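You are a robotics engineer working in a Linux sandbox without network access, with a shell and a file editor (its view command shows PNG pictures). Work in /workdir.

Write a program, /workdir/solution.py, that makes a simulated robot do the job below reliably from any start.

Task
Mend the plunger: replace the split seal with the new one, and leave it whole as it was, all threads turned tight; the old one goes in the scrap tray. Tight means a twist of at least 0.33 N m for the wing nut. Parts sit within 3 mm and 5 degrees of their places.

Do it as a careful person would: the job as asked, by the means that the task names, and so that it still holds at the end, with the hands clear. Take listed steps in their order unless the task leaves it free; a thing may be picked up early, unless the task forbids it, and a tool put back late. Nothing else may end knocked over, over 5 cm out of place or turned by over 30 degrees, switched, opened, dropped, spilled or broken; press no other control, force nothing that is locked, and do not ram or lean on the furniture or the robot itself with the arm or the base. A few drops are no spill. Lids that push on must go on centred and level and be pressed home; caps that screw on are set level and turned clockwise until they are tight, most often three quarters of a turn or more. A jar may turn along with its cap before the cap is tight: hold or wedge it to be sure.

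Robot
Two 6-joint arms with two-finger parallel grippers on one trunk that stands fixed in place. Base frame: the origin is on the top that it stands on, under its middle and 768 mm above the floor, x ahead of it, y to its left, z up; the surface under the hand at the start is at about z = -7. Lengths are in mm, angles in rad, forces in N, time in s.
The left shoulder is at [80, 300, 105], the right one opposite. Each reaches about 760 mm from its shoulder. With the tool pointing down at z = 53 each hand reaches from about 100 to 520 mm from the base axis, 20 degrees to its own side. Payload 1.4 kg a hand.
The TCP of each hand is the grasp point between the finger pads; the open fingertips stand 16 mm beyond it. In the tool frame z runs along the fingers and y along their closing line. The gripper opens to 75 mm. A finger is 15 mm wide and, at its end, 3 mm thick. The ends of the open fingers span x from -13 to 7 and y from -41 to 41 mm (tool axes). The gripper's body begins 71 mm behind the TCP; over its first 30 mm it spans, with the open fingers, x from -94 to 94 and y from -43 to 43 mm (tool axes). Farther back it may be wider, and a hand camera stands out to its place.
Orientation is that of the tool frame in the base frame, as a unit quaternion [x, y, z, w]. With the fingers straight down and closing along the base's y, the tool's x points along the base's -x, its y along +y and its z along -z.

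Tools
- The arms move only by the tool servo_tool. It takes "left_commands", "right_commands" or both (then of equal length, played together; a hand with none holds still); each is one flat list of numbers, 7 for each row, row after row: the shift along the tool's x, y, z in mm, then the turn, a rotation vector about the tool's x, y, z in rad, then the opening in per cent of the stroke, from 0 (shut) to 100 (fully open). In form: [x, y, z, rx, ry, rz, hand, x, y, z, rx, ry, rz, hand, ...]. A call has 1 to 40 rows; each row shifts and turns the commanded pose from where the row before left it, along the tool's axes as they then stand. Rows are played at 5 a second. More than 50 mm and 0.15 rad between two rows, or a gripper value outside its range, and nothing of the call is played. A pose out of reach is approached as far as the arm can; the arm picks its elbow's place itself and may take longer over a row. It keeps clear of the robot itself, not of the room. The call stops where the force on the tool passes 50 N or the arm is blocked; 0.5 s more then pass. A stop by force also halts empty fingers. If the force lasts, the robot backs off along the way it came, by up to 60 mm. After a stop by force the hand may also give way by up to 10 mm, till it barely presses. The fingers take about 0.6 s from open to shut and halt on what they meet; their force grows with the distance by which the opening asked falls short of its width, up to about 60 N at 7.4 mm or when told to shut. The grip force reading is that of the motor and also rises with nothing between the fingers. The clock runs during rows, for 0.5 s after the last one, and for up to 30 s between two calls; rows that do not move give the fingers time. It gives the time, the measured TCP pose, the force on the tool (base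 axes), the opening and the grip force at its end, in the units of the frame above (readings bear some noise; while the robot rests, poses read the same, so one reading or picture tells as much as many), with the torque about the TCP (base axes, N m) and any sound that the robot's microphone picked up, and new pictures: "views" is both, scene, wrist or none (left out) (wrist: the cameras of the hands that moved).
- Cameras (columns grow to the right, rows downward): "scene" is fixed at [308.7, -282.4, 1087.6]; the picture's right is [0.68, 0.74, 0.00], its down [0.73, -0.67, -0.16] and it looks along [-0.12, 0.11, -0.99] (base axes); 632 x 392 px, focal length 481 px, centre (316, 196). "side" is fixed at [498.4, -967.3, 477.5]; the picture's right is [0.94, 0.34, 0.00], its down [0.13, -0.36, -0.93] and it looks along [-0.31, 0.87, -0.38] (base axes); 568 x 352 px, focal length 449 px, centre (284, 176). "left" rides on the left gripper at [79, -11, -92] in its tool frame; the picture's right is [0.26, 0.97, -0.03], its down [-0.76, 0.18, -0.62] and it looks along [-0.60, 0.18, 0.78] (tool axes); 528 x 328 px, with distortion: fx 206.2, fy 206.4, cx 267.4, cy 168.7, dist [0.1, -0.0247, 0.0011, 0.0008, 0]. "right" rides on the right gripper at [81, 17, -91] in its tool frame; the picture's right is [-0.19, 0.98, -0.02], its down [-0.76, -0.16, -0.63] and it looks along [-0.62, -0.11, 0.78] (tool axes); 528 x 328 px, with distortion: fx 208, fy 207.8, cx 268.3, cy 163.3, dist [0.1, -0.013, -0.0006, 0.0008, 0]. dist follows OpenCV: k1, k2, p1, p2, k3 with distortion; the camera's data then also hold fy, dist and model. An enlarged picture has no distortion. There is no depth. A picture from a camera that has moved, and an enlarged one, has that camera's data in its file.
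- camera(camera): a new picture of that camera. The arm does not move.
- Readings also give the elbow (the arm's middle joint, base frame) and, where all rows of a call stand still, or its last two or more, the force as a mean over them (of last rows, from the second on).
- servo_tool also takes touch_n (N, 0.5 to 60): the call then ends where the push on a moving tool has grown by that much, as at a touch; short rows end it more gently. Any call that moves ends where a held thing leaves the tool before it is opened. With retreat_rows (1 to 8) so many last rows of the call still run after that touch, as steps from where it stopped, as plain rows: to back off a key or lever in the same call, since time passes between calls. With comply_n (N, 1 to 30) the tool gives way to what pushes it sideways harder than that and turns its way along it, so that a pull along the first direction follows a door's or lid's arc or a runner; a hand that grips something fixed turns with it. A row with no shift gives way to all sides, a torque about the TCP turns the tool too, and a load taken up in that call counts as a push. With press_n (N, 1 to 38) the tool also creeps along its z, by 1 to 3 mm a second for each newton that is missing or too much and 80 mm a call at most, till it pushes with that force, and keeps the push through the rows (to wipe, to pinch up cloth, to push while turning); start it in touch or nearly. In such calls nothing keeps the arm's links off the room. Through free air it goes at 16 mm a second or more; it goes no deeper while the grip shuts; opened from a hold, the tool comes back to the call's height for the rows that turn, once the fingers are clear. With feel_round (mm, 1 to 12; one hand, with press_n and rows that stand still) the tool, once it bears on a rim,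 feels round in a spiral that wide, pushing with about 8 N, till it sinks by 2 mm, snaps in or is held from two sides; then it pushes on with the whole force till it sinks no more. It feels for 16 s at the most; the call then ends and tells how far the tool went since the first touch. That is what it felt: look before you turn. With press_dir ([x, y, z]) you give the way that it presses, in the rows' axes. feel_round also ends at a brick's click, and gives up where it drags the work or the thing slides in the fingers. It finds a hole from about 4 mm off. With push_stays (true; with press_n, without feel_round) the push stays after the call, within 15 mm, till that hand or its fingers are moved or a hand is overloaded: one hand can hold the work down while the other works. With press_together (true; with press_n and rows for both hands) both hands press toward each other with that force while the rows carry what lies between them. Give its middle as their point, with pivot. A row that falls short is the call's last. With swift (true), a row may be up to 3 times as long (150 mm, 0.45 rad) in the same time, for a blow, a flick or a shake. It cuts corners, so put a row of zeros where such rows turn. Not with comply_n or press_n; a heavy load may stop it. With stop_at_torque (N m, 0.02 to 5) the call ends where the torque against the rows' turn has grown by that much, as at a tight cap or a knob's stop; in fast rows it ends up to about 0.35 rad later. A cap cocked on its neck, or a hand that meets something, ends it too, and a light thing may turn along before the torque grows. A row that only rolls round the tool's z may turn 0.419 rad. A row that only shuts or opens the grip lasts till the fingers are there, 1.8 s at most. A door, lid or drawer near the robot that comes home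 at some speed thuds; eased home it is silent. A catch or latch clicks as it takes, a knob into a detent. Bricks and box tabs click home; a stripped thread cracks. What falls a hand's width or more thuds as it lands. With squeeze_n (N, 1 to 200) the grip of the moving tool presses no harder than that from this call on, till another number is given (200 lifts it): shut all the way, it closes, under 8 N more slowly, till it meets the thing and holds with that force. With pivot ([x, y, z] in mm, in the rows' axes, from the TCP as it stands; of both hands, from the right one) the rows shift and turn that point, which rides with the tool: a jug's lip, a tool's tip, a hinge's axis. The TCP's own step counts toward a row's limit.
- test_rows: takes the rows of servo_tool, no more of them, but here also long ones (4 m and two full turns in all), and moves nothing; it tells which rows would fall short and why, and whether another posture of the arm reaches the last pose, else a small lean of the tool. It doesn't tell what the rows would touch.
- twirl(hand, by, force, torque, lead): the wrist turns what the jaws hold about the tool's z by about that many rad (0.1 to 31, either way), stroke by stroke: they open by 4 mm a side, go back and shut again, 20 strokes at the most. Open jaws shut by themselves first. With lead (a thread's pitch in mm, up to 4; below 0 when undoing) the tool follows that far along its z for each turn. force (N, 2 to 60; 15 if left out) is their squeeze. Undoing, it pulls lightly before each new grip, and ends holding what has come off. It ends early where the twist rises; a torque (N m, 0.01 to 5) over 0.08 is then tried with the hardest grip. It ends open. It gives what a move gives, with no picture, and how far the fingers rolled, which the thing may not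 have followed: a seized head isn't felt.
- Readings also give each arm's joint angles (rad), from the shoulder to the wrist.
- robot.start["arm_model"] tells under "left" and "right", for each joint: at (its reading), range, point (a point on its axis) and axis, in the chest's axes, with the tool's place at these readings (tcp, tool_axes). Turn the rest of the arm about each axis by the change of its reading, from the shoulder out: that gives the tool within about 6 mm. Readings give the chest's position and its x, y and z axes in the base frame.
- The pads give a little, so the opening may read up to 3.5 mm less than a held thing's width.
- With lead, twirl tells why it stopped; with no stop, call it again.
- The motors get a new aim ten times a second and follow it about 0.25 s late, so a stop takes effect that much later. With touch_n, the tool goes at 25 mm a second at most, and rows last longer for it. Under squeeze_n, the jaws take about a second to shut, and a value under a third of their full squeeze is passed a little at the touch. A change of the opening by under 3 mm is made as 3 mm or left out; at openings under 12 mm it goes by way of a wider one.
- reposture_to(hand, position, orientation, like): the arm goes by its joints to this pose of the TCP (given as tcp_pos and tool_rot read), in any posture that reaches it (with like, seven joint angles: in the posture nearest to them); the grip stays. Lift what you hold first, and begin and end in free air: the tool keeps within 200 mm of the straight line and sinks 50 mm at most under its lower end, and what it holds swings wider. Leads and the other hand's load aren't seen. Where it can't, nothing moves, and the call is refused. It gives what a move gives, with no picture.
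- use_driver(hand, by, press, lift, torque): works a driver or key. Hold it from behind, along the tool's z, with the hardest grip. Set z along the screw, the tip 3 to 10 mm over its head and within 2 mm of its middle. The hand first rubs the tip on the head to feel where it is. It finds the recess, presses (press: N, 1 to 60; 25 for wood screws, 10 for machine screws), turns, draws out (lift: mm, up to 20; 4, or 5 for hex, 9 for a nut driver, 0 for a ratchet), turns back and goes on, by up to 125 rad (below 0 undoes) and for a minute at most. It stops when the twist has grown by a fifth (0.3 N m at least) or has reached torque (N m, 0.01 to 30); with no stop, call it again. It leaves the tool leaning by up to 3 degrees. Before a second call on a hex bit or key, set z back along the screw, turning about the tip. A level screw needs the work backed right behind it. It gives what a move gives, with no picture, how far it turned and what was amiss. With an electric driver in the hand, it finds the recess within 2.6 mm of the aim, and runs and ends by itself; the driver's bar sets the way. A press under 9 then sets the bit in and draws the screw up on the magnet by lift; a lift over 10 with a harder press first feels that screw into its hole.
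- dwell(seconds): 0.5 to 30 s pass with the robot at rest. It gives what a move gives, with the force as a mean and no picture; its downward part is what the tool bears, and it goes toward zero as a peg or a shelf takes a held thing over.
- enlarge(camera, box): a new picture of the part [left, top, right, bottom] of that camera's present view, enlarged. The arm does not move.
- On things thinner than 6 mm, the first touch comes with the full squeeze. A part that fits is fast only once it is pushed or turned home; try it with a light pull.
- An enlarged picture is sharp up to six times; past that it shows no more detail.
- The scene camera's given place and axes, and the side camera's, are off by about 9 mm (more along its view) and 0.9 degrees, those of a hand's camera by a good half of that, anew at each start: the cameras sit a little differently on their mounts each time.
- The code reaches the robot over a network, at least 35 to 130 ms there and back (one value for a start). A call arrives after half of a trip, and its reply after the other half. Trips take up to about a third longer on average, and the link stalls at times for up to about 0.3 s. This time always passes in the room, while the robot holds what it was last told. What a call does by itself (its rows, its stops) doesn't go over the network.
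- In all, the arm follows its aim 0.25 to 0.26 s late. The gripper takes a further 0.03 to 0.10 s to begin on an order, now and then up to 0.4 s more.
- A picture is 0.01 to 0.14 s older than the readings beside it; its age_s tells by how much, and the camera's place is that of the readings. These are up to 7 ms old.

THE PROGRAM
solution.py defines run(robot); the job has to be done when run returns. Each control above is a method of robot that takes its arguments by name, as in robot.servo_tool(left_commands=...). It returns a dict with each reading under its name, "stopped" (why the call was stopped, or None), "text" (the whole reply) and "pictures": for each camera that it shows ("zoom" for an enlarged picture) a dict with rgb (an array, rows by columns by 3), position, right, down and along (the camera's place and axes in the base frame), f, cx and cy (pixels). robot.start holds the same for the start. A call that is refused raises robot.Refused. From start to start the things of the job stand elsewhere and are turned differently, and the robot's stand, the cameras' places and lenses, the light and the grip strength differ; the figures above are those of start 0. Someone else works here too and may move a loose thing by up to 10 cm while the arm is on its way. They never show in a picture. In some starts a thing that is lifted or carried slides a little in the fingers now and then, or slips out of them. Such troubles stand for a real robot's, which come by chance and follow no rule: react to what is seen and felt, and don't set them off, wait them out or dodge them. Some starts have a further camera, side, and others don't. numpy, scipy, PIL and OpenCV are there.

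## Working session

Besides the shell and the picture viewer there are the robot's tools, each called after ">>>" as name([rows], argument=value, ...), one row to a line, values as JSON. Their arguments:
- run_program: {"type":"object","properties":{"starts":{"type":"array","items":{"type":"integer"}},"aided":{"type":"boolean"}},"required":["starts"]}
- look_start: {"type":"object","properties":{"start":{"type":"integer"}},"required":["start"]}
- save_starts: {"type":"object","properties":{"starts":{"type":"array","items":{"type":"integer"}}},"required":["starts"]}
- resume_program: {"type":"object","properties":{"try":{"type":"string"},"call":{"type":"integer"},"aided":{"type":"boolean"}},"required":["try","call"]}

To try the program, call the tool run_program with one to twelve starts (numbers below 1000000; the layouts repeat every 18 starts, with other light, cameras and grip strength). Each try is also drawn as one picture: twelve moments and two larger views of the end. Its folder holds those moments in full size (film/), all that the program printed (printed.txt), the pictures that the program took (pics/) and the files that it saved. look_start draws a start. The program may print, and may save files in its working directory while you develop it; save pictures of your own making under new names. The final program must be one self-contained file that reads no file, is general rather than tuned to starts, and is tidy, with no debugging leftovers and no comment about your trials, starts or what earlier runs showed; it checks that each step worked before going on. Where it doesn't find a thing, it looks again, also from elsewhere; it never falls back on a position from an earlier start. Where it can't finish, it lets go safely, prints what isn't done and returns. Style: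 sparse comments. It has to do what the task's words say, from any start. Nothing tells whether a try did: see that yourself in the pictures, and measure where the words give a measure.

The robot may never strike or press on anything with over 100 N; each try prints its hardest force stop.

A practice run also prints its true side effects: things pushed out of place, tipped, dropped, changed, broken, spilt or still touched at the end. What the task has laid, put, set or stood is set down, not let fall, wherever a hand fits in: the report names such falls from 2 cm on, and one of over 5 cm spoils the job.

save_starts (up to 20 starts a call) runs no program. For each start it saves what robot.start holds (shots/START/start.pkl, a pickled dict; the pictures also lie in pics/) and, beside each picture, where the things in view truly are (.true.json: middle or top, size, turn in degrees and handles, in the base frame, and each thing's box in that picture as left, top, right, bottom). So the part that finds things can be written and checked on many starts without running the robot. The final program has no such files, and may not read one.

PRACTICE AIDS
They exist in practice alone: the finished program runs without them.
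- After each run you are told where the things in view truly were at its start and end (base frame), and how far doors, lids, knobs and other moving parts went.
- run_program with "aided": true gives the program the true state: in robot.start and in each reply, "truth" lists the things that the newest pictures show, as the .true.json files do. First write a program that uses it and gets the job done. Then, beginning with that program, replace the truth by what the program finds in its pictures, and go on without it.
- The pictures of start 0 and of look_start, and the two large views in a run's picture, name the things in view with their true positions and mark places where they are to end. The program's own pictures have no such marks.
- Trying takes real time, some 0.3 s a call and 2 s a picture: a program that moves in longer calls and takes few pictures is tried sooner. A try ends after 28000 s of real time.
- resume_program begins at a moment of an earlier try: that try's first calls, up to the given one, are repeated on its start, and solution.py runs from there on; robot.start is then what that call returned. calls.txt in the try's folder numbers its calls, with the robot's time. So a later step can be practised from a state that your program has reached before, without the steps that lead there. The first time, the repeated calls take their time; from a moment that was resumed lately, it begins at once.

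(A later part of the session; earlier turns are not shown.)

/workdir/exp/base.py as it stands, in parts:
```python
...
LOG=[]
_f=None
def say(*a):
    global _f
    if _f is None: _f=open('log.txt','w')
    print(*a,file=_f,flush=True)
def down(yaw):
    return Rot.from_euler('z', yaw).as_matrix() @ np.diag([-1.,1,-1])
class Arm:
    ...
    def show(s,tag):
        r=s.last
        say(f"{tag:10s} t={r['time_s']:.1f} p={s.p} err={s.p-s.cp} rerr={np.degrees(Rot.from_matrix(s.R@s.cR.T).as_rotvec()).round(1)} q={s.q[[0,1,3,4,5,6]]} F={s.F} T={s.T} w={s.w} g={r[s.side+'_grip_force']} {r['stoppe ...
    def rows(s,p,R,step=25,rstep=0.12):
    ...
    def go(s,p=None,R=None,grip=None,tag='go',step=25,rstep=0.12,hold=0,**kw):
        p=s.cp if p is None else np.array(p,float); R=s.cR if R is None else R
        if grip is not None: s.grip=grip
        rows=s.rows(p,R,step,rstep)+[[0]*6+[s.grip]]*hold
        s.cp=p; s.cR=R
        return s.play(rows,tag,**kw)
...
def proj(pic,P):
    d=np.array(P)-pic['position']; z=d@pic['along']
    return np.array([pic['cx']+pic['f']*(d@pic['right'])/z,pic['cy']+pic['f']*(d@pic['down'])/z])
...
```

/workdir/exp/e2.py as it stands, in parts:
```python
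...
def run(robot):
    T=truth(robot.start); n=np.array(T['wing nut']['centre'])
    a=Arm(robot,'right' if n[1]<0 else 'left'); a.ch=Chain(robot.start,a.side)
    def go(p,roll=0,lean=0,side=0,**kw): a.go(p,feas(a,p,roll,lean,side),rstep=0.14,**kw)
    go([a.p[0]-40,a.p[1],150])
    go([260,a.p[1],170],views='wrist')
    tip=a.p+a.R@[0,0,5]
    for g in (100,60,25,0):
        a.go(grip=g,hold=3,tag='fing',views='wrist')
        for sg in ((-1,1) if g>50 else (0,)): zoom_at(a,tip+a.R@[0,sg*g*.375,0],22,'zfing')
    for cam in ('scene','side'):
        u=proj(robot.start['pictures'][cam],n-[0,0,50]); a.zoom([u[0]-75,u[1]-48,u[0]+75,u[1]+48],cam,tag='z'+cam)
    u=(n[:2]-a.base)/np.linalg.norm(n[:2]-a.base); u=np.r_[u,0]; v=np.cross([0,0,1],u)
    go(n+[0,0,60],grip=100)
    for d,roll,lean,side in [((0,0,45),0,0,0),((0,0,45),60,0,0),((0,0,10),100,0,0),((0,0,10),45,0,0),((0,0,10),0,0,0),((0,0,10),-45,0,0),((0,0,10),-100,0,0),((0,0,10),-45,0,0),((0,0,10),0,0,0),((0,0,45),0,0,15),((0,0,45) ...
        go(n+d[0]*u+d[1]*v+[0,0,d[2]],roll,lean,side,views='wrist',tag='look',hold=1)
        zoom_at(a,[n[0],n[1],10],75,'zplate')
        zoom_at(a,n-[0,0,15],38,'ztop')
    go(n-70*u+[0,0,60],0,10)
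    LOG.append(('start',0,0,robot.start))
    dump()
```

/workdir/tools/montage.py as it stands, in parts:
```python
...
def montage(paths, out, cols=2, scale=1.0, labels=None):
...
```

>>> run_program(starts=[16,14,15,10], aided=true)

```text
start 16: the program ran to its end; ended at 50 s after 64 calls; force stops 0; side effects: none; picture: runs/005_start16/film.png
truly, at the start (base frame, mm): new seal middle [205.0, -226.0, 6.0], turned 170.0 degrees; brass follower middle [265.0, -31.0, 82.0], turned -87.0 degrees; wing nut middle [265.0, -31.0, 105.0], turned 68.0 degrees; split seal middle [265.0, -31.0, 74.0], turned -87.0 degrees; pump scrap top [306.0, 236.0, 2.0], turned -89.0 degrees; scrap tray middle [306.0, 236.0, 11.0], turned -89.0 degrees; soap box middle [714.0, 347.0, 28.0], turned -41.0 degrees; leaflet middle [591.0, 18.0, 132.0], turned -88.0 degrees; pump barrel middle [690.0, -442.0, 140.0], turned 175.0 degrees; mosquito coil box middle [719.0, 523.0, 62.0], turned -46.0 degrees
truly, at the end (base frame, mm): new seal middle [205.0, -226.0, 6.0], turned 170.0 degrees; brass follower middle [265.0, -31.0, 82.0], turned -87.0 degrees; wing nut middle [265.0, -31.0, 104.0], turned 24.0 degrees; split seal middle [265.0, -31.0, 74.0], turned -87.0 degrees; pump scrap top [306.0, 236.0, 2.0], turned -89.0 degrees; scrap tray middle [306.0, 236.0, 11.0], turned -89.0 degrees; soap box middle [714.0, 347.0, 28.0], turned -41.0 degrees; leaflet middle [591.0, 18.0, 132.0], turned -88.0 degrees; mosquito coil box middle [719.0, 523.0, 62.0], turned -46.0 degrees
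=[-1.9 -3.3 10.7] rerr=[-0.1 -0.8  0.2] q=[ 1.009  0.363  1.395  1.379  1.583 -0.698] F=[0.6 1.6 5.5] T=[-0.03  0.07  0.01] w=0.0 g=39.0 
look       t=24.4 p=[260.3 -35.  124.7] err=[-4.7 -4.   9.7] rerr=[-0.1  0.5  0.3] q=[ 0.922  0.414  1.326  1.407  1.566 -0.003] F=[-0.7 -1.4  2.7] T=[ 0.   -0.02  0.02] w=0.0 g=38.7 
look       t=26.7 p=[255.5 -34.1 124.6] err=[-9.5 -3.1  9.6] rerr=[0.  1.5 0.6] q=[0.841 0.367 1.396 1.396 1.552 0.696] F=[ 0.6 -0.1  3.3] T=[0.   0.08 0.  ] w=0.0 g=39.1 
look       t=29.3 p=[257.  -35.6 115.9] err=[-8.  -4.6  0.9] rerr=[-1.2  1.5  0.9] q=[0.794 0.234 1.6   1.342 1.567 1.604] F=[-0.8  0.6  2.7] T=[-0.04  0.07  0.01] w=0.0 g=38.8 
look       t=31.9 p=[262.8 -34.9 115.6] err=[-2.2 -3.9  0.6] rerr=[-0.7  0.5 -0.4] q=[0.834 0.379 1.412 1.368 1.573 0.707] F=[ 1.   0.2 -0.3] T=[ 0.03  0.04 -0.03] w=0.0 g=37.8 
look       t=34.2 p=[269.  -36.6 116.2] err=[ 4.  -5.6  1.2] rerr=[-0.8 -0.5 -0.7] q=[0.908 0.428 1.342 1.377 1.587 0.002] F=[ 1.5 -1.8 -0.1] T=[ 0.02 -0.01 -0.04] w=0.0 g=38.4 
look       t=35.8 p=[265.1 -30.4 150.8] err=[0.1 0.6 0.8] rerr=[ 0.3 -0.4 -0. ] q=[ 0.808  0.424  1.222  1.484  1.309 -0.112] F=[0.  0.3 0.2] T=[-0.02 -0.01 -0.01] w=0.0 g=38.2 
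look       t=37.7 p=[265.7 -30.5 152.8] err=[0.7 0.5 2.8] rerr=[ 0.4  0.  -0.1] q=[1.033 0.428 1.208 1.494 1.833 0.112] F=[ 0.5 -0.2  0.3] T=[ 0.04  0.06 -0.01] w=0.0 g=39.1 
look       t=39.4 p=[283.1  -5.7 194.3] err=[-0.084  1.439 -0.7  ] rerr=[-0.3 -0.2  0.1] q=[0.925 0.26  1.248 1.286 1.578 0.002] F=[0.5 1.  1.2] T=[-0.02 -0.01 -0.02] w=0.0 g=38.9 
look       t=41.6 p=[202.8 -32.9 164.7] err=[ 1.813 -0.392 -0.3  ] rerr=[-0.2 -0.2 -0.3] q=[1.018 0.267 1.361 1.497 1.574 0.461] F=[-0.7 -0.3  0.2] T=[-0.01 -0.02  0.01] w=0.0 g=38.6 
look       t=44.0 p=[279.8 -92.7 164.9] err=[-0.723  0.421 -0.1  ] rerr=[-0.3 -0.2 -0. ] q=[ 0.824  0.265  1.365  1.496  1.58  -0.452] F=[-0.9 -0.3 -0.7] T=[ 0.01 -0.03 -0.02] w=0.0 g=39.0 
look       t=45.9 p=[222.5 -85.9 154.7] err=[-0.071  0.775 -0.3  ] rerr=[-0.4  0.1  0.2] q=[ 0.923 -0.155  1.848  1.105  1.573  0.   ] F=[ 0.8 -0.2  1.7] T=[0.01 0.01 0.  ] w=0.0 g=38.5 
look       t=47.8 p=[234.4 -69.9 105.8] err=[-0.293  0.868  0.8  ] rerr=[-0.1 -0.  -0.3] q=[ 0.925 -0.469  2.414  0.415  1.58   0.007] F=[1.5 1.4 1. ] T=[-0.03  0.03 -0.03] w=0.0 g=38.1 
go         t=49.8 p=[222.1 -87.  164.4] err=[-0.471 -0.325 -0.6  ] rerr=[ 0.1  0.1 -0.1] q=[ 0.918 -0.002  1.655  1.312  1.567  0.002] F=[-2.7 -2.2 -2.1] T=[-0.01 -0.06  0.04] w=0.0 g=38.1

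start 14: the program ran to its end; ended at 43 s after 64 calls; force stops 0; side effects: none; picture: runs/005_start14/film.png
truly, at the start (base frame, mm): new seal middle [215.0, -244.0, 3.0], turned -107.0 degrees; brass follower middle [220.0, -67.0, 70.0], turned -96.0 degrees; wing nut middle [220.0, -67.0, 90.0], turned -96.0 degrees; split seal middle [220.0, -67.0, 63.0], turned -96.0 degrees; pump scrap top [158.0, 85.0, -1.0], turned -118.0 degrees; soap box middle [618.0, 258.0, 22.0], turned -52.0 degrees; leaflet middle [534.0, -60.0, 116.0], turned -80.0 degrees; pump barrel middle [464.0, -580.0, 118.0], turned -123.0 degrees; mosquito coil box middle [664.0, 386.0, 13.0], turned -78.0 degrees; scrap tray middle [158.0, 85.0, 6.0], turned -118.0 degrees
truly, at the end (base frame, mm): new seal middle [215.0, -244.0, 3.0], turned -107.0 degrees; brass follower middle [220.0, -67.0, 70.0], turned -96.0 degrees; wing nut middle [220.0, -67.0, 90.0], turned -96.0 degrees; split seal middle [220.0, -67.0, 63.0], turned -96.0 degrees; pump scrap top [158.0, 85.0, -1.0], turned -118.0 degrees; soap box middle [618.0, 258.0, 22.0], turned -52.0 degrees; scrap tray middle [158.0, 85.0, 6.0], turned -118.0 degrees; mosquito coil box middle [664.0, 386.0, 13.0], turned -78.0 degrees; leaflet middle [534.0, -60.0, 116.0], turned -80.0 degrees
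 0.5 -1.3  0.4] q=[ 1.068  0.147  1.728  1.248  1.585 -0.693] F=[-0.6 -2.   4. ] T=[-0.03 -0.03  0.03] w=0.0 g=42.5 
look       t=21.2 p=[221.2 -69.3 109.9] err=[ 1.2 -2.3  9.9] rerr=[ 0.3 -1.1  0.5] q=[ 0.97   0.188  1.676  1.26   1.585 -0.007] F=[-0.6 -0.7  5.7] T=[-0.06 -0.02  0.03] w=0.0 g=43.2 
look       t=23.3 p=[221.  -69.3 109.7] err=[ 1.  -2.3  9.7] rerr=[ 0.3 -0.9  0.6] q=[0.869 0.15  1.721 1.257 1.578 0.674] F=[0.7 0.8 8.1] T=[-0.04  0.    0.04] w=0.0 g=43.1 
look       t=25.5 p=[219.7 -69.3 108.7] err=[-0.3 -2.3  8.7] rerr=[ 0.5 -0.5  0.2] q=[0.808 0.009 1.881 1.239 1.571 1.581] F=[-0.9 -3.   3.1] T=[-0.02  0.    0.02] w=0.0 g=43.0 
look       t=27.8 p=[221.8 -66.1 109.6] err=[1.8 0.9 9.6] rerr=[ 1.3 -0.7 -0.5] q=[0.864 0.148 1.724 1.243 1.564 0.689] F=[-0.8 -2.1  4.3] T=[-0.04 -0.06 -0.04] w=0.0 g=43.1 
look       t=29.9 p=[223.  -66.3 110. ] err=[ 3.   0.7 10. ] rerr=[ 1.3 -1.3 -0.9] q=[0.963 0.188 1.672 1.25  1.576 0.01 ] F=[ 2.1 -0.6  6. ] T=[ 0.04  0.04 -0.05] w=0.0 g=43.3 
look       t=31.2 p=[219.5 -67.5 134.6] err=[-0.5 -0.5 -0.4] rerr=[ 0.  -0.5 -0.1] q=[ 0.841  0.222  1.56   1.388  1.318 -0.133] F=[-0.8 -0.3 -0.7] T=[-0.03 -0.03 -0.01] w=0.0 g=42.6 
look       t=32.9 p=[220.9 -66.5 136.1] err=[0.9 0.5 1.1] rerr=[ 0.3 -0.1  0.2] q=[1.1   0.227 1.552 1.393 1.833 0.133] F=[ 0.5  0.9 -0.2] T=[-0.02  0.04  0.03] w=0.0 g=42.8 
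look       t=34.6 p=[236.6 -43.1 179.1] err=[-0.382 -0.831 -0.9  ] rerr=[-0.6  0.3  0.1] q=[ 0.969  0.024  1.581  1.197  1.571 -0.002] F=[ 0.6 -0.4  0.8] T=[-0.06  0.02  0.01] w=0.0 g=43.0 
look       t=36.2 p=[157.7 -72.8 150.3] err=[ 1.561 -1.13   0.3  ] rerr=[-0.1 -0.1 -0.2] q=[1.089 0.056 1.669 1.417 1.573 0.443] F=[-0.4 -0.8 -0.3] T=[0.03 0.   0.01] w=0.0 g=42.7 
look       t=38.1 p=[ 239.5 -128.2  150.8] err=[0.926 0.078 0.8  ] rerr=[-0.3  0.   0. ] q=[ 0.841  0.065  1.658  1.422  1.574 -0.449] F=[-2.8 -1.8 -1.8] T=[ 0.   -0.04 -0.03] w=0.0 g=43.0 
look       t=39.8 p=[ 181.4 -125.4  140. ] err=[ 1.025 -0.695  0.   ] rerr=[-0.2  0.2  0.2] q=[ 0.962 -0.379  2.066  1.108  1.567 -0.01 ] F=[0.9 0.5 0.1] T=[ 0.01 -0.01  0.03] w=0.0 g=43.8 
look       t=41.5 p=[ 192.4 -109.    91.1] err=[ 0.704 -0.782  1.1  ] rerr=[-0.1  0.3 -0.2] q=[ 0.958 -0.737  2.578  0.52   1.562 -0.003] F=[0.  0.4 0.4] T=[-0.05  0.01 -0.02] w=0.0 g=43.8 
go         t=43.2 p=[ 180.5 -126.1  149.1] err=[ 0.125 -1.395 -0.9  ] rerr=[-0.  -0.4 -0. ] q=[ 0.969 -0.222  1.909  1.276  1.574 -0.002] F=[-1.2 -1.3 -2.5] T=[ 0.   -0.06 -0.04] w=0.0 g=42.5

start 15: the program ran to its end; ended at 47 s after 64 calls; force stops 0; side effects: none; picture: runs/005_start15/film.png
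truly, at the start (base frame, mm): new seal middle [282.0, 64.0, 0.0], turned -24.0 degrees; brass follower middle [347.0, 213.0, 81.0], turned -135.0 degrees; wing nut middle [347.0, 213.0, 106.0], turned -57.0 degrees; split seal middle [347.0, 213.0, 72.0], turned -135.0 degrees; pump scrap top [456.0, 494.0, -5.0], turned -158.0 degrees; pump barrel middle [244.0, -425.0, 120.0], turned 144.0 degrees; scrap tray middle [456.0, 494.0, 5.0], turned -158.0 degrees; leaflet middle [625.0, 84.0, 125.0], turned -125.0 degrees
truly, at the end (base frame, mm): new seal middle [282.0, 64.0, 0.0], turned -24.0 degrees; brass follower middle [347.0, 213.0, 81.0], turned -135.0 degrees; wing nut middle [347.0, 213.0, 106.0], turned -127.0 degrees; split seal middle [347.0, 213.0, 72.0], turned -135.0 degrees; pump scrap top [456.0, 494.0, -5.0], turned -158.0 degrees; pump barrel middle [244.0, -425.0, 120.0], turned 144.0 degrees; scrap tray middle [456.0, 494.0, 5.0], turned -158.0 degrees; leaflet middle [625.0, 84.0, 125.0], turned -125.0 degrees
rerr=[-0.3 -0.2  0.5] q=[0.195 0.209 1.595 1.332 1.566 0.696] F=[-1.6  0.3  2.4] T=[0.06 0.03 0.01] w=0.0 g=42.9 
look       t=22.3 p=[341.1 213.9 123.8] err=[-5.9  0.9  7.8] rerr=[-0.2  0.5  0.5] q=[0.293 0.258 1.538 1.351 1.566 0.009] F=[-1.2  0.5  4.3] T=[ 0.01 -0.02  0.01] w=0.0 g=42.8 
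look       t=24.7 p=[341.3 215.5 124.3] err=[-5.7  2.5  8.3] rerr=[0.2 0.6 0.8] q=[ 0.386  0.216  1.588  1.346  1.569 -0.681] F=[-0.3 -0.8  5.1] T=[0.   0.08 0.04] w=0.0 g=42.7 
look       t=27.1 p=[345.7 217.3 125.6] err=[-1.3  4.3  9.6] rerr=[ 0.5 -0.9  1. ] q=[ 0.438  0.072  1.751  1.311  1.585 -1.585] F=[-0.3 -0.2  6.2] T=[-0.01  0.04  0.01] w=0.0 g=43.3 
look       t=29.6 p=[342.4 214.4 124.2] err=[-4.6  1.4  8.2] rerr=[ 0.3 -0.  -0.1] q=[ 0.391  0.213  1.593  1.337  1.574 -0.691] F=[-1.2  0.8  2.7] T=[-0.01 -0.05 -0.02] w=0.0 g=42.8 
look       t=31.9 p=[343.5 211.  124. ] err=[-3.5 -2.   8. ] rerr=[-0.6 -0.3 -0.4] q=[ 0.3    0.258  1.536  1.34   1.562 -0.002] F=[ 0.1 -0.7  4.4] T=[ 0.   -0.02 -0.05] w=0.0 g=42.9 
look       t=33.4 p=[347.9 213.1 152.4] err=[0.9 0.1 1.4] rerr=[-0.5 -0.   0.1] q=[0.414 0.302 1.388 1.48  1.824 0.127] F=[-1.3  1.1 -0.5] T=[-0.01 -0.01  0.  ] w=0.0 g=43.0 
look       t=35.3 p=[346.8 212.8 152.4] err=[-0.2 -0.2  1.4] rerr=[ 0.1 -0.2  0.2] q=[ 0.171  0.297  1.396  1.477  1.314 -0.126] F=[ 0.3 -0.7  0.1] T=[0.04 0.02 0.  ] w=0.0 g=43.5 
look       t=37.1 p=[376.9 204.7 195.5] err=[ 1.19   0.403 -0.5  ] rerr=[-0.2  0.1  0.2] q=[0.29  0.106 1.429 1.258 1.567 0.002] F=[1.3 0.2 0. ] T=[ 0.01  0.   -0.01] w=0.0 g=43.2 
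look       t=39.0 p=[323.9 271.2 167.8] err=[ 0.675 -1.254  1.8  ] rerr=[-0.3 -0.3 -0. ] q=[ 0.178  0.129  1.515  1.491  1.566 -0.45 ] F=[ 0.9 -1.   0.5] T=[-0.03 -0.01 -0.01] w=0.0 g=43.5 
look       t=41.1 p=[295.6 178.5 165.9] err=[ 1.385  1.746 -0.1  ] rerr=[-0.2 -0.1 -0.1] q=[0.405 0.131 1.524 1.484 1.569 0.442] F=[ 0.6  0.5 -0.2] T=[-0.02  0.04  0.02] w=0.0 g=43.2 
look       t=43.0 p=[279.6 234.6 155.8] err=[-0.41   1.293 -0.2  ] rerr=[ 0.1 -0.  -0.1] q=[ 0.291 -0.311  1.962  1.141  1.571 -0.003] F=[-2.  -1.  -1.1] T=[-0.02  0.01  0.03] w=0.0 g=43.9 
look       t=44.9 p=[298.9 228.2 106.9] err=[-0.25   0.695  0.9  ] rerr=[-0.1  0.1  0. ] q=[ 0.29  -0.66   2.494  0.522  1.566 -0.002] F=[ 1.4 -2.4  2.9] T=[0.05 0.02 0.07] w=0.0 g=43.6 
go         t=46.7 p=[279.9 233.8 165.2] err=[-0.11   0.493 -0.8  ] rerr=[-0.1  0.1  0.1] q=[ 0.291 -0.141  1.78   1.328  1.569  0.   ] F=[-3.   0.5 -3. ] T=[ 0.01 -0.07  0.01] w=0.0 g=43.2

start 10: the program ran to its end; ended at 45 s after 64 calls; force stops 0; side effects: none; picture: runs/005_start10/film.png
truly, at the start (base frame, mm): new seal middle [366.0, -232.0, 4.0], turned 133.0 degrees; brass follower middle [294.0, -154.0, 78.0], turned -46.0 degrees; wing nut middle [294.0, -154.0, 102.0], turned 113.0 degrees; split seal middle [294.0, -154.0, 70.0], turned -46.0 degrees; pump scrap top [226.0, 89.0, 0.0], turned -3.0 degrees; soap box middle [407.0, 404.0, 48.0], turned -112.0 degrees; scrap tray middle [226.0, 89.0, 9.0], turned -3.0 degrees; leaflet middle [555.0, -41.0, 129.0], turned -48.0 degrees; mosquito coil box middle [238.0, 596.0, 16.0], turned -38.0 degrees
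truly, at the end (base frame, mm): new seal middle [366.0, -232.0, 4.0], turned 133.0 degrees; brass follower middle [294.0, -154.0, 78.0], turned -46.0 degrees; wing nut middle [294.0, -154.0, 101.0], turned 7.0 degrees; split seal middle [294.0, -154.0, 70.0], turned -46.0 degrees; pump scrap top [226.0, 89.0, 0.0], turned -3.0 degrees; soap box middle [407.0, 404.0, 48.0], turned -112.0 degrees; scrap tray middle [226.0, 89.0, 9.0], turned -3.0 degrees; mosquito coil box middle [238.0, 596.0, 16.0], turned -38.0 degrees; leaflet middle [555.0, -41.0, 129.0], turned -48.0 degrees
08  1.707  1.285  1.6   -0.689] F=[-1.5  0.1  6.7] T=[-0.08 -0.03  0.03] w=0.0 g=39.2 
look       t=21.7 p=[ 297.6 -159.4  126.3] err=[ 3.6 -5.4 14.3] rerr=[-0.8 -2.7  0.6] q=[ 0.559  0.152  1.653  1.304  1.607 -0.01 ] F=[ 0.9 -0.6 11.2] T=[-0.1  -0.03  0.04] w=0.0 g=39.6 
look       t=23.8 p=[ 290.6 -160.9  126.9] err=[-3.4 -6.9 14.9] rerr=[-0.8 -0.8  0.9] q=[0.454 0.108 1.7   1.325 1.59  0.667] F=[ 1.3 -2.4 10. ] T=[-0.1   0.08  0.06] w=0.0 g=39.2 
look       t=26.2 p=[ 282.3 -155.6  127.7] err=[-11.7  -1.6  15.7] rerr=[0.6 1.3 0.9] q=[ 0.398 -0.026  1.845  1.34   1.553  1.571] F=[-2.  -1.7  9.5] T=[-0.03  0.05  0.04] w=0.0 g=39.2 
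look       t=28.6 p=[ 285.7 -151.8  126.7] err=[-8.3  2.2 14.7] rerr=[ 1.9  0.7 -0.4] q=[0.456 0.108 1.709 1.321 1.536 0.689] F=[-0.7  0.4  8.1] T=[ 0.    0.11 -0.03] w=0.0 g=39.8 
look       t=30.7 p=[ 285.6 -149.1  126. ] err=[-8.4  4.9 14. ] rerr=[ 2.3  0.8 -1. ] q=[0.56  0.154 1.653 1.323 1.529 0.021] F=[-1.4 -0.3  8.1] T=[-0.01  0.12 -0.02] w=0.0 g=38.9 
look       t=32.1 p=[ 293.2 -153.6  146.9] err=[-0.8  0.4 -0.1] rerr=[ 0.1 -0.2 -0. ] q=[ 0.426  0.201  1.539  1.433  1.311 -0.136] F=[-1.7 -0.3 -0.4] T=[-0.01 -0.04 -0.01] w=0.0 g=39.4 
look       t=33.9 p=[ 293.7 -153.9  148.3] err=[-0.3  0.1  1.3] rerr=[ 0.5 -0.2  0.1] q=[0.689 0.199 1.534 1.436 1.826 0.136] F=[-0.1 -0.7  0.3] T=[0.02 0.03 0.02] w=0.0 g=39.3 
look       t=35.6 p=[ 319.7 -138.5  191.6] err=[ 0.248 -0.38  -0.4  ] rerr=[-0.4  0.2  0. ] q=[0.56  0.01  1.545 1.244 1.576 0.   ] F=[0.8 0.1 0.4] T=[ 0.   -0.01  0.02] w=0.0 g=39.2 
look       t=37.3 p=[ 234.6 -132.5  162.2] err=[1.004 0.254 0.2  ] rerr=[-0.1 -0.4 -0.3] q=[0.688 0.037 1.639 1.463 1.574 0.449] F=[2.9 1.6 2.2] T=[-0.01  0.    0.05] w=0.0 g=39.5 
look       t=39.3 p=[ 286.1 -217.   162.1] err=[-0.431  0.594  0.1  ] rerr=[-0.3  0.1 -0.1] q=[ 0.431  0.042  1.637  1.466  1.574 -0.44 ] F=[-1.2  0.2 -0.4] T=[ 0.01 -0.02 -0.01] w=0.0 g=39.6 
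look       t=41.1 p=[ 234.6 -191.4  152.4] err=[-0.012 -0.346  0.4  ] rerr=[ 0.3  0.3 -0.2] q=[ 0.55  -0.401  2.032  1.162  1.562 -0.002] F=[ 0.  -0.2  1.1] T=[0.   0.04 0.01] w=0.0 g=38.9 
look       t=42.8 p=[ 251.1 -180.4  102.8] err=[-0.48   0.067  0.8  ] rerr=[-0.1  0.3 -0.3] q=[ 0.56  -0.773  2.543  0.592  1.576  0.005] F=[ 0.6 -0.2  0.4] T=[-0.01  0.    0.02] w=0.0 g=38.9 
go         t=44.8 p=[ 234.5 -190.9  162. ] err=[-0.112  0.154  0.   ] rerr=[-0.2  0.2  0.1] q=[ 0.56  -0.229  1.864  1.335  1.573  0.   ] F=[-1.3 -1.6 -2.7] T=[0.04 0.01 0.  ] w=0.0 g=39.3
```

```bash
ls /workdir/runs
```

```text
002_start0
004_start16
005_start10
005_start14
005_start15
005_start16
```

```bash
cd /workdir
python3 - <<'EOF'
import re
s=open('/workdir/exp/base.py').read()
s=s.replace("LOG=[]","LOG=[]\n_f=None\ndef say(*a):\n    global _f\n    if _f is None: _f=open('log.txt','w')\n    print(*a,file=_f,flush=True)").replace('        print(f"{tag','        say(f"{tag')
open('/workdir/exp/base.py','w').write(s)
s=open('/workdir/exp/e2.py').read()
s=s.replace("    go(n+[0,0,60])","    go(n+[0,0,60],grip=100)")
open('/workdir/exp/e2.py','w').write(s)
EOF
cat exp/kin.py exp/base.py exp/e2.py > solution.py; rm -rf runs/005*
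```

```text
(no output)
```

>>> run_program(starts=[16,14,15,10], aided=true)

```text
start 16: the program ran to its end; ended at 50 s after 64 calls; force stops 0; side effects: none; picture: runs/006_start16/film.png
truly, at the start (base frame, mm): new seal middle [205.0, -226.0, 6.0], turned 170.0 degrees; brass follower middle [265.0, -31.0, 82.0], turned -87.0 degrees; wing nut middle [265.0, -31.0, 105.0], turned 68.0 degrees; split seal middle [265.0, -31.0, 74.0], turned -87.0 degrees; pump scrap top [306.0, 236.0, 2.0], turned -89.0 degrees; scrap tray middle [306.0, 236.0, 11.0], turned -89.0 degrees; soap box middle [714.0, 347.0, 28.0], turned -41.0 degrees; leaflet middle [591.0, 18.0, 132.0], turned -88.0 degrees; pump barrel middle [690.0, -442.0, 140.0], turned 175.0 degrees; mosquito coil box middle [719.0, 523.0, 62.0], turned -46.0 degrees
truly, at the end (base frame, mm): new seal middle [205.0, -226.0, 6.0], turned 170.0 degrees; brass follower middle [265.0, -31.0, 82.0], turned -87.0 degrees; wing nut middle [265.0, -31.0, 105.0], turned 68.0 degrees; split seal middle [265.0, -31.0, 74.0], turned -87.0 degrees; pump scrap top [306.0, 236.0, 2.0], turned -89.0 degrees; scrap tray middle [306.0, 236.0, 11.0], turned -89.0 degrees; soap box middle [714.0, 347.0, 28.0], turned -41.0 degrees; leaflet middle [591.0, 18.0, 132.0], turned -88.0 degrees; mosquito coil box middle [719.0, 523.0, 62.0], turned -46.0 degrees

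start 14: the program ran to its end; ended at 43 s after 64 calls; force stops 0; side effects: none; picture: runs/006_start14/film.png
truly, at the start (base frame, mm): new seal middle [215.0, -244.0, 3.0], turned -107.0 degrees; brass follower middle [220.0, -67.0, 70.0], turned -96.0 degrees; wing nut middle [220.0, -67.0, 90.0], turned -96.0 degrees; split seal middle [220.0, -67.0, 63.0], turned -96.0 degrees; pump scrap top [158.0, 85.0, -1.0], turned -118.0 degrees; soap box middle [618.0, 258.0, 22.0], turned -52.0 degrees; leaflet middle [534.0, -60.0, 116.0], turned -80.0 degrees; pump barrel middle [464.0, -580.0, 118.0], turned -123.0 degrees; mosquito coil box middle [664.0, 386.0, 13.0], turned -78.0 degrees; scrap tray middle [158.0, 85.0, 6.0], turned -118.0 degrees
truly, at the end (base frame, mm): new seal middle [215.0, -244.0, 3.0], turned -107.0 degrees; brass follower middle [220.0, -67.0, 70.0], turned -96.0 degrees; wing nut middle [220.0, -67.0, 90.0], turned -96.0 degrees; split seal middle [220.0, -67.0, 63.0], turned -96.0 degrees; pump scrap top [158.0, 85.0, -1.0], turned -118.0 degrees; soap box middle [618.0, 258.0, 22.0], turned -52.0 degrees; scrap tray middle [158.0, 85.0, 6.0], turned -118.0 degrees; mosquito coil box middle [664.0, 386.0, 13.0], turned -78.0 degrees; leaflet middle [534.0, -60.0, 116.0], turned -80.0 degrees

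start 15: the program ran to its end; ended at 46 s after 64 calls; force stops 0; side effects: none; picture: runs/006_start15/film.png
truly, at the start (base frame, mm): new seal middle [282.0, 64.0, 0.0], turned -24.0 degrees; brass follower middle [347.0, 213.0, 81.0], turned -135.0 degrees; wing nut middle [347.0, 213.0, 106.0], turned -57.0 degrees; split seal middle [347.0, 213.0, 72.0], turned -135.0 degrees; pump scrap top [456.0, 494.0, -5.0], turned -158.0 degrees; pump barrel middle [244.0, -425.0, 120.0], turned 144.0 degrees; scrap tray middle [456.0, 494.0, 5.0], turned -158.0 degrees; leaflet middle [625.0, 84.0, 125.0], turned -125.0 degrees
truly, at the end (base frame, mm): new seal middle [282.0, 64.0, 0.0], turned -24.0 degrees; brass follower middle [347.0, 213.0, 81.0], turned -135.0 degrees; wing nut middle [347.0, 213.0, 106.0], turned -57.0 degrees; split seal middle [347.0, 213.0, 72.0], turned -135.0 degrees; pump scrap top [456.0, 494.0, -5.0], turned -158.0 degrees; pump barrel middle [244.0, -425.0, 120.0], turned 144.0 degrees; scrap tray middle [456.0, 494.0, 5.0], turned -158.0 degrees; leaflet middle [625.0, 84.0, 125.0], turned -125.0 degrees

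start 10: the program ran to its end; ended at 45 s after 64 calls; force stops 0; side effects: none; picture: runs/006_start10/film.png
truly, at the start (base frame, mm): new seal middle [366.0, -232.0, 4.0], turned 133.0 degrees; brass follower middle [294.0, -154.0, 78.0], turned -46.0 degrees; wing nut middle [294.0, -154.0, 102.0], turned 113.0 degrees; split seal middle [294.0, -154.0, 70.0], turned -46.0 degrees; pump scrap top [226.0, 89.0, 0.0], turned -3.0 degrees; soap box middle [407.0, 404.0, 48.0], turned -112.0 degrees; scrap tray middle [226.0, 89.0, 9.0], turned -3.0 degrees; leaflet middle [555.0, -41.0, 129.0], turned -48.0 degrees; mosquito coil box middle [238.0, 596.0, 16.0], turned -38.0 degrees
truly, at the end (base frame, mm): new seal middle [366.0, -232.0, 4.0], turned 133.0 degrees; brass follower middle [294.0, -154.0, 78.0], turned -46.0 degrees; wing nut middle [294.0, -154.0, 102.0], turned 113.0 degrees; split seal middle [294.0, -154.0, 70.0], turned -46.0 degrees; pump scrap top [226.0, 89.0, 0.0], turned -3.0 degrees; soap box middle [407.0, 404.0, 48.0], turned -112.0 degrees; scrap tray middle [226.0, 89.0, 9.0], turned -3.0 degrees; mosquito coil box middle [238.0, 596.0, 16.0], turned -38.0 degrees; leaflet middle [555.0, -41.0, 129.0], turned -48.0 degrees
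```

```bash
cd /workdir && cat > tools/logs.py <<'EOF'
import pickle, numpy as np
def load(run):
    L=pickle.load(open(f'/workdir/runs/{run}/log.pkl','rb')); out=[]
    for tag,cp,cR,r in L:
        if tag=='start': continue
        for k,p in (r.get('pictures') or {}).items(): out.append((tag,p,r))
    return out
EOF
python3 - <<'EOF'
import sys; sys.path[:0]=['tools','exp']
from logs import *; from montage import *
L=load('006_start15')
top=[p['rgb'] for t,p,r in L if t=='ztop']; pl=[p['rgb'] for t,p,r in L if t=='zplate']; f=[p['rgb'] for t,p,r in L if t=='zfing']
montage([top[-1],pl[-1],top[0],pl[0],top[2],top[4],f[0],f[1],f[4]],'view/a.png',3,1.25)
EOF
```

```text
(no output)
```

View /workdir/view/a.png

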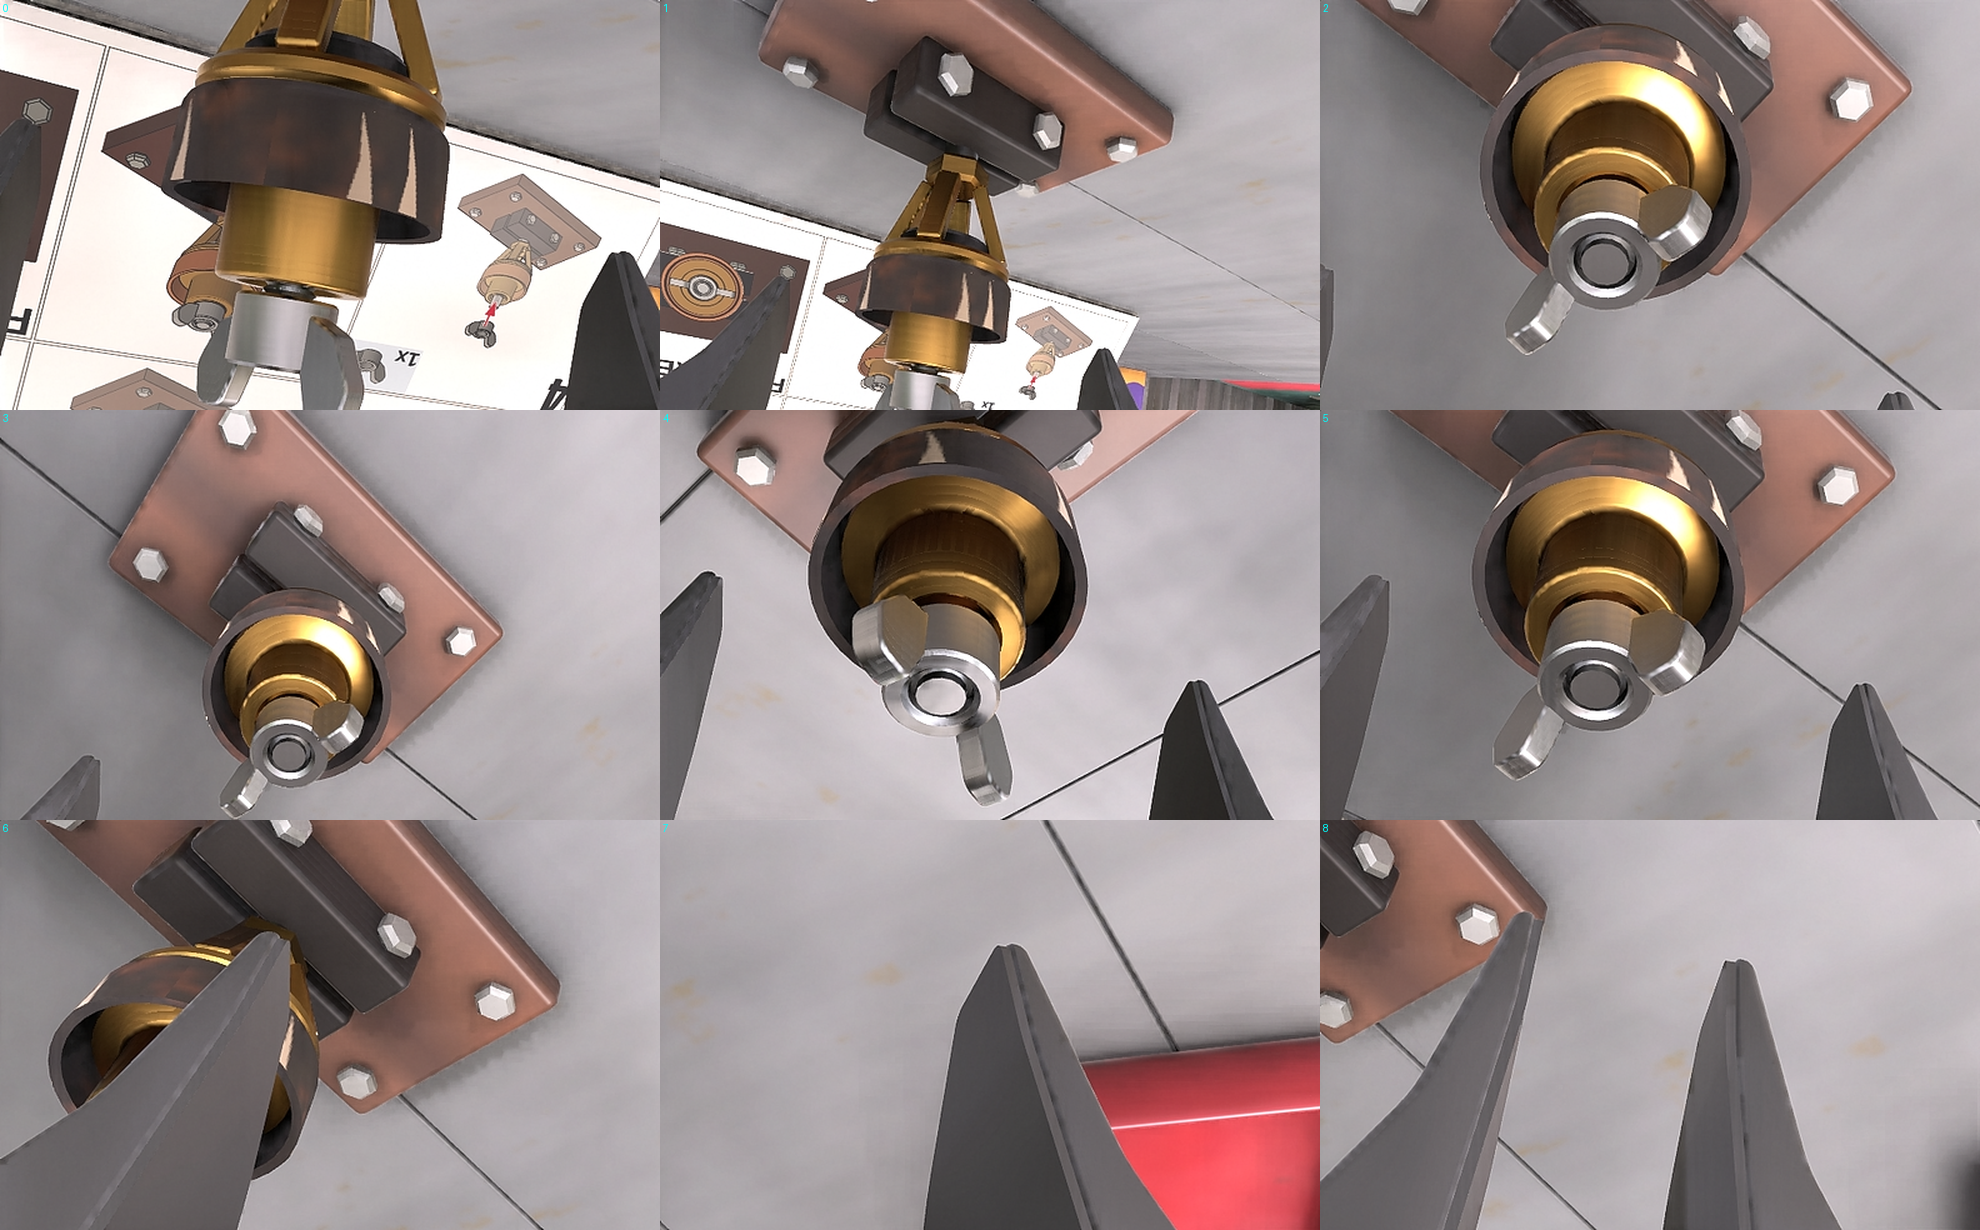

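```bash
cd /workdir
cat > tools/t4.py <<'EOF'
import sys; sys.path[:0]=['tools','exp']
from logs import *; from montage import *; import cv2
L=load('006_start16')
def rect(p,o,u,v,ur,vr,k):
    U,V=np.meshgrid(np.arange(ur[0]*k,ur[1]*k)/k,np.arange(vr[1]*k,vr[0]*k,-1)/k)
    d=o+U[...,None]*u+V[...,None]*v-p['position']; z=d@p['along']
    im=cv2.remap(p['rgb'],(p['cx']+p['f']*(d@p['right'])/z).astype('f'),(p['cy']+p['f']*(d@p['down'])/z).astype('f'),cv2.INTER_CUBIC)
    im=(255*(im/255)**.7).astype(np.uint8)
    for a in range(ur[0],ur[1],10):
        for b in range(vr[0],vr[1],10): cv2.circle(im,((a-ur[0])*k,(vr[1]-b)*k),1,(0,255,0),-1)
        cv2.putText(im,str(a),((a-ur[0])*k-8,im.shape[0]-5),0,.35,(255,255,0))
    for b in range(vr[0],vr[1],10): cv2.putText(im,str(b),(2,(vr[1]-b)*k+4),0,.35,(255,255,0))
    return im
sc=[p for t,p,r in L if t=='zscene'][0]; sd=[p for t,p,r in L if t=='zside'][0]; w=[p for t,p,r in L if t=='ztop'][-1]
a=np.radians(-87); ex=np.array([np.cos(a),np.sin(a),0]); ey=np.cross([0,0,1],ex); o=np.array([265,-31,-3.]); Z=np.array([0,0,1.])
def hor(p):
    u=np.cross(o-p['position'],Z); return u/np.linalg.norm(u)
print(sd['position'],sc['position'],w['position'])
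montage([rect(sc,o+[0,0,8],ex,ey,(-90,90),(-70,70),4),rect(sd,o,hor(sd),Z,(-80,80),(-30,130),4),rect(w,o,hor(w),Z,(-40,50),(50,130),8)],'view/a.png',3)
EOF
python3 tools/t4.py
```

```text
[-304.1  601.4  471.1] [  75.9  102.9 1024.4] [ 149.4 -156.   112.3]
```

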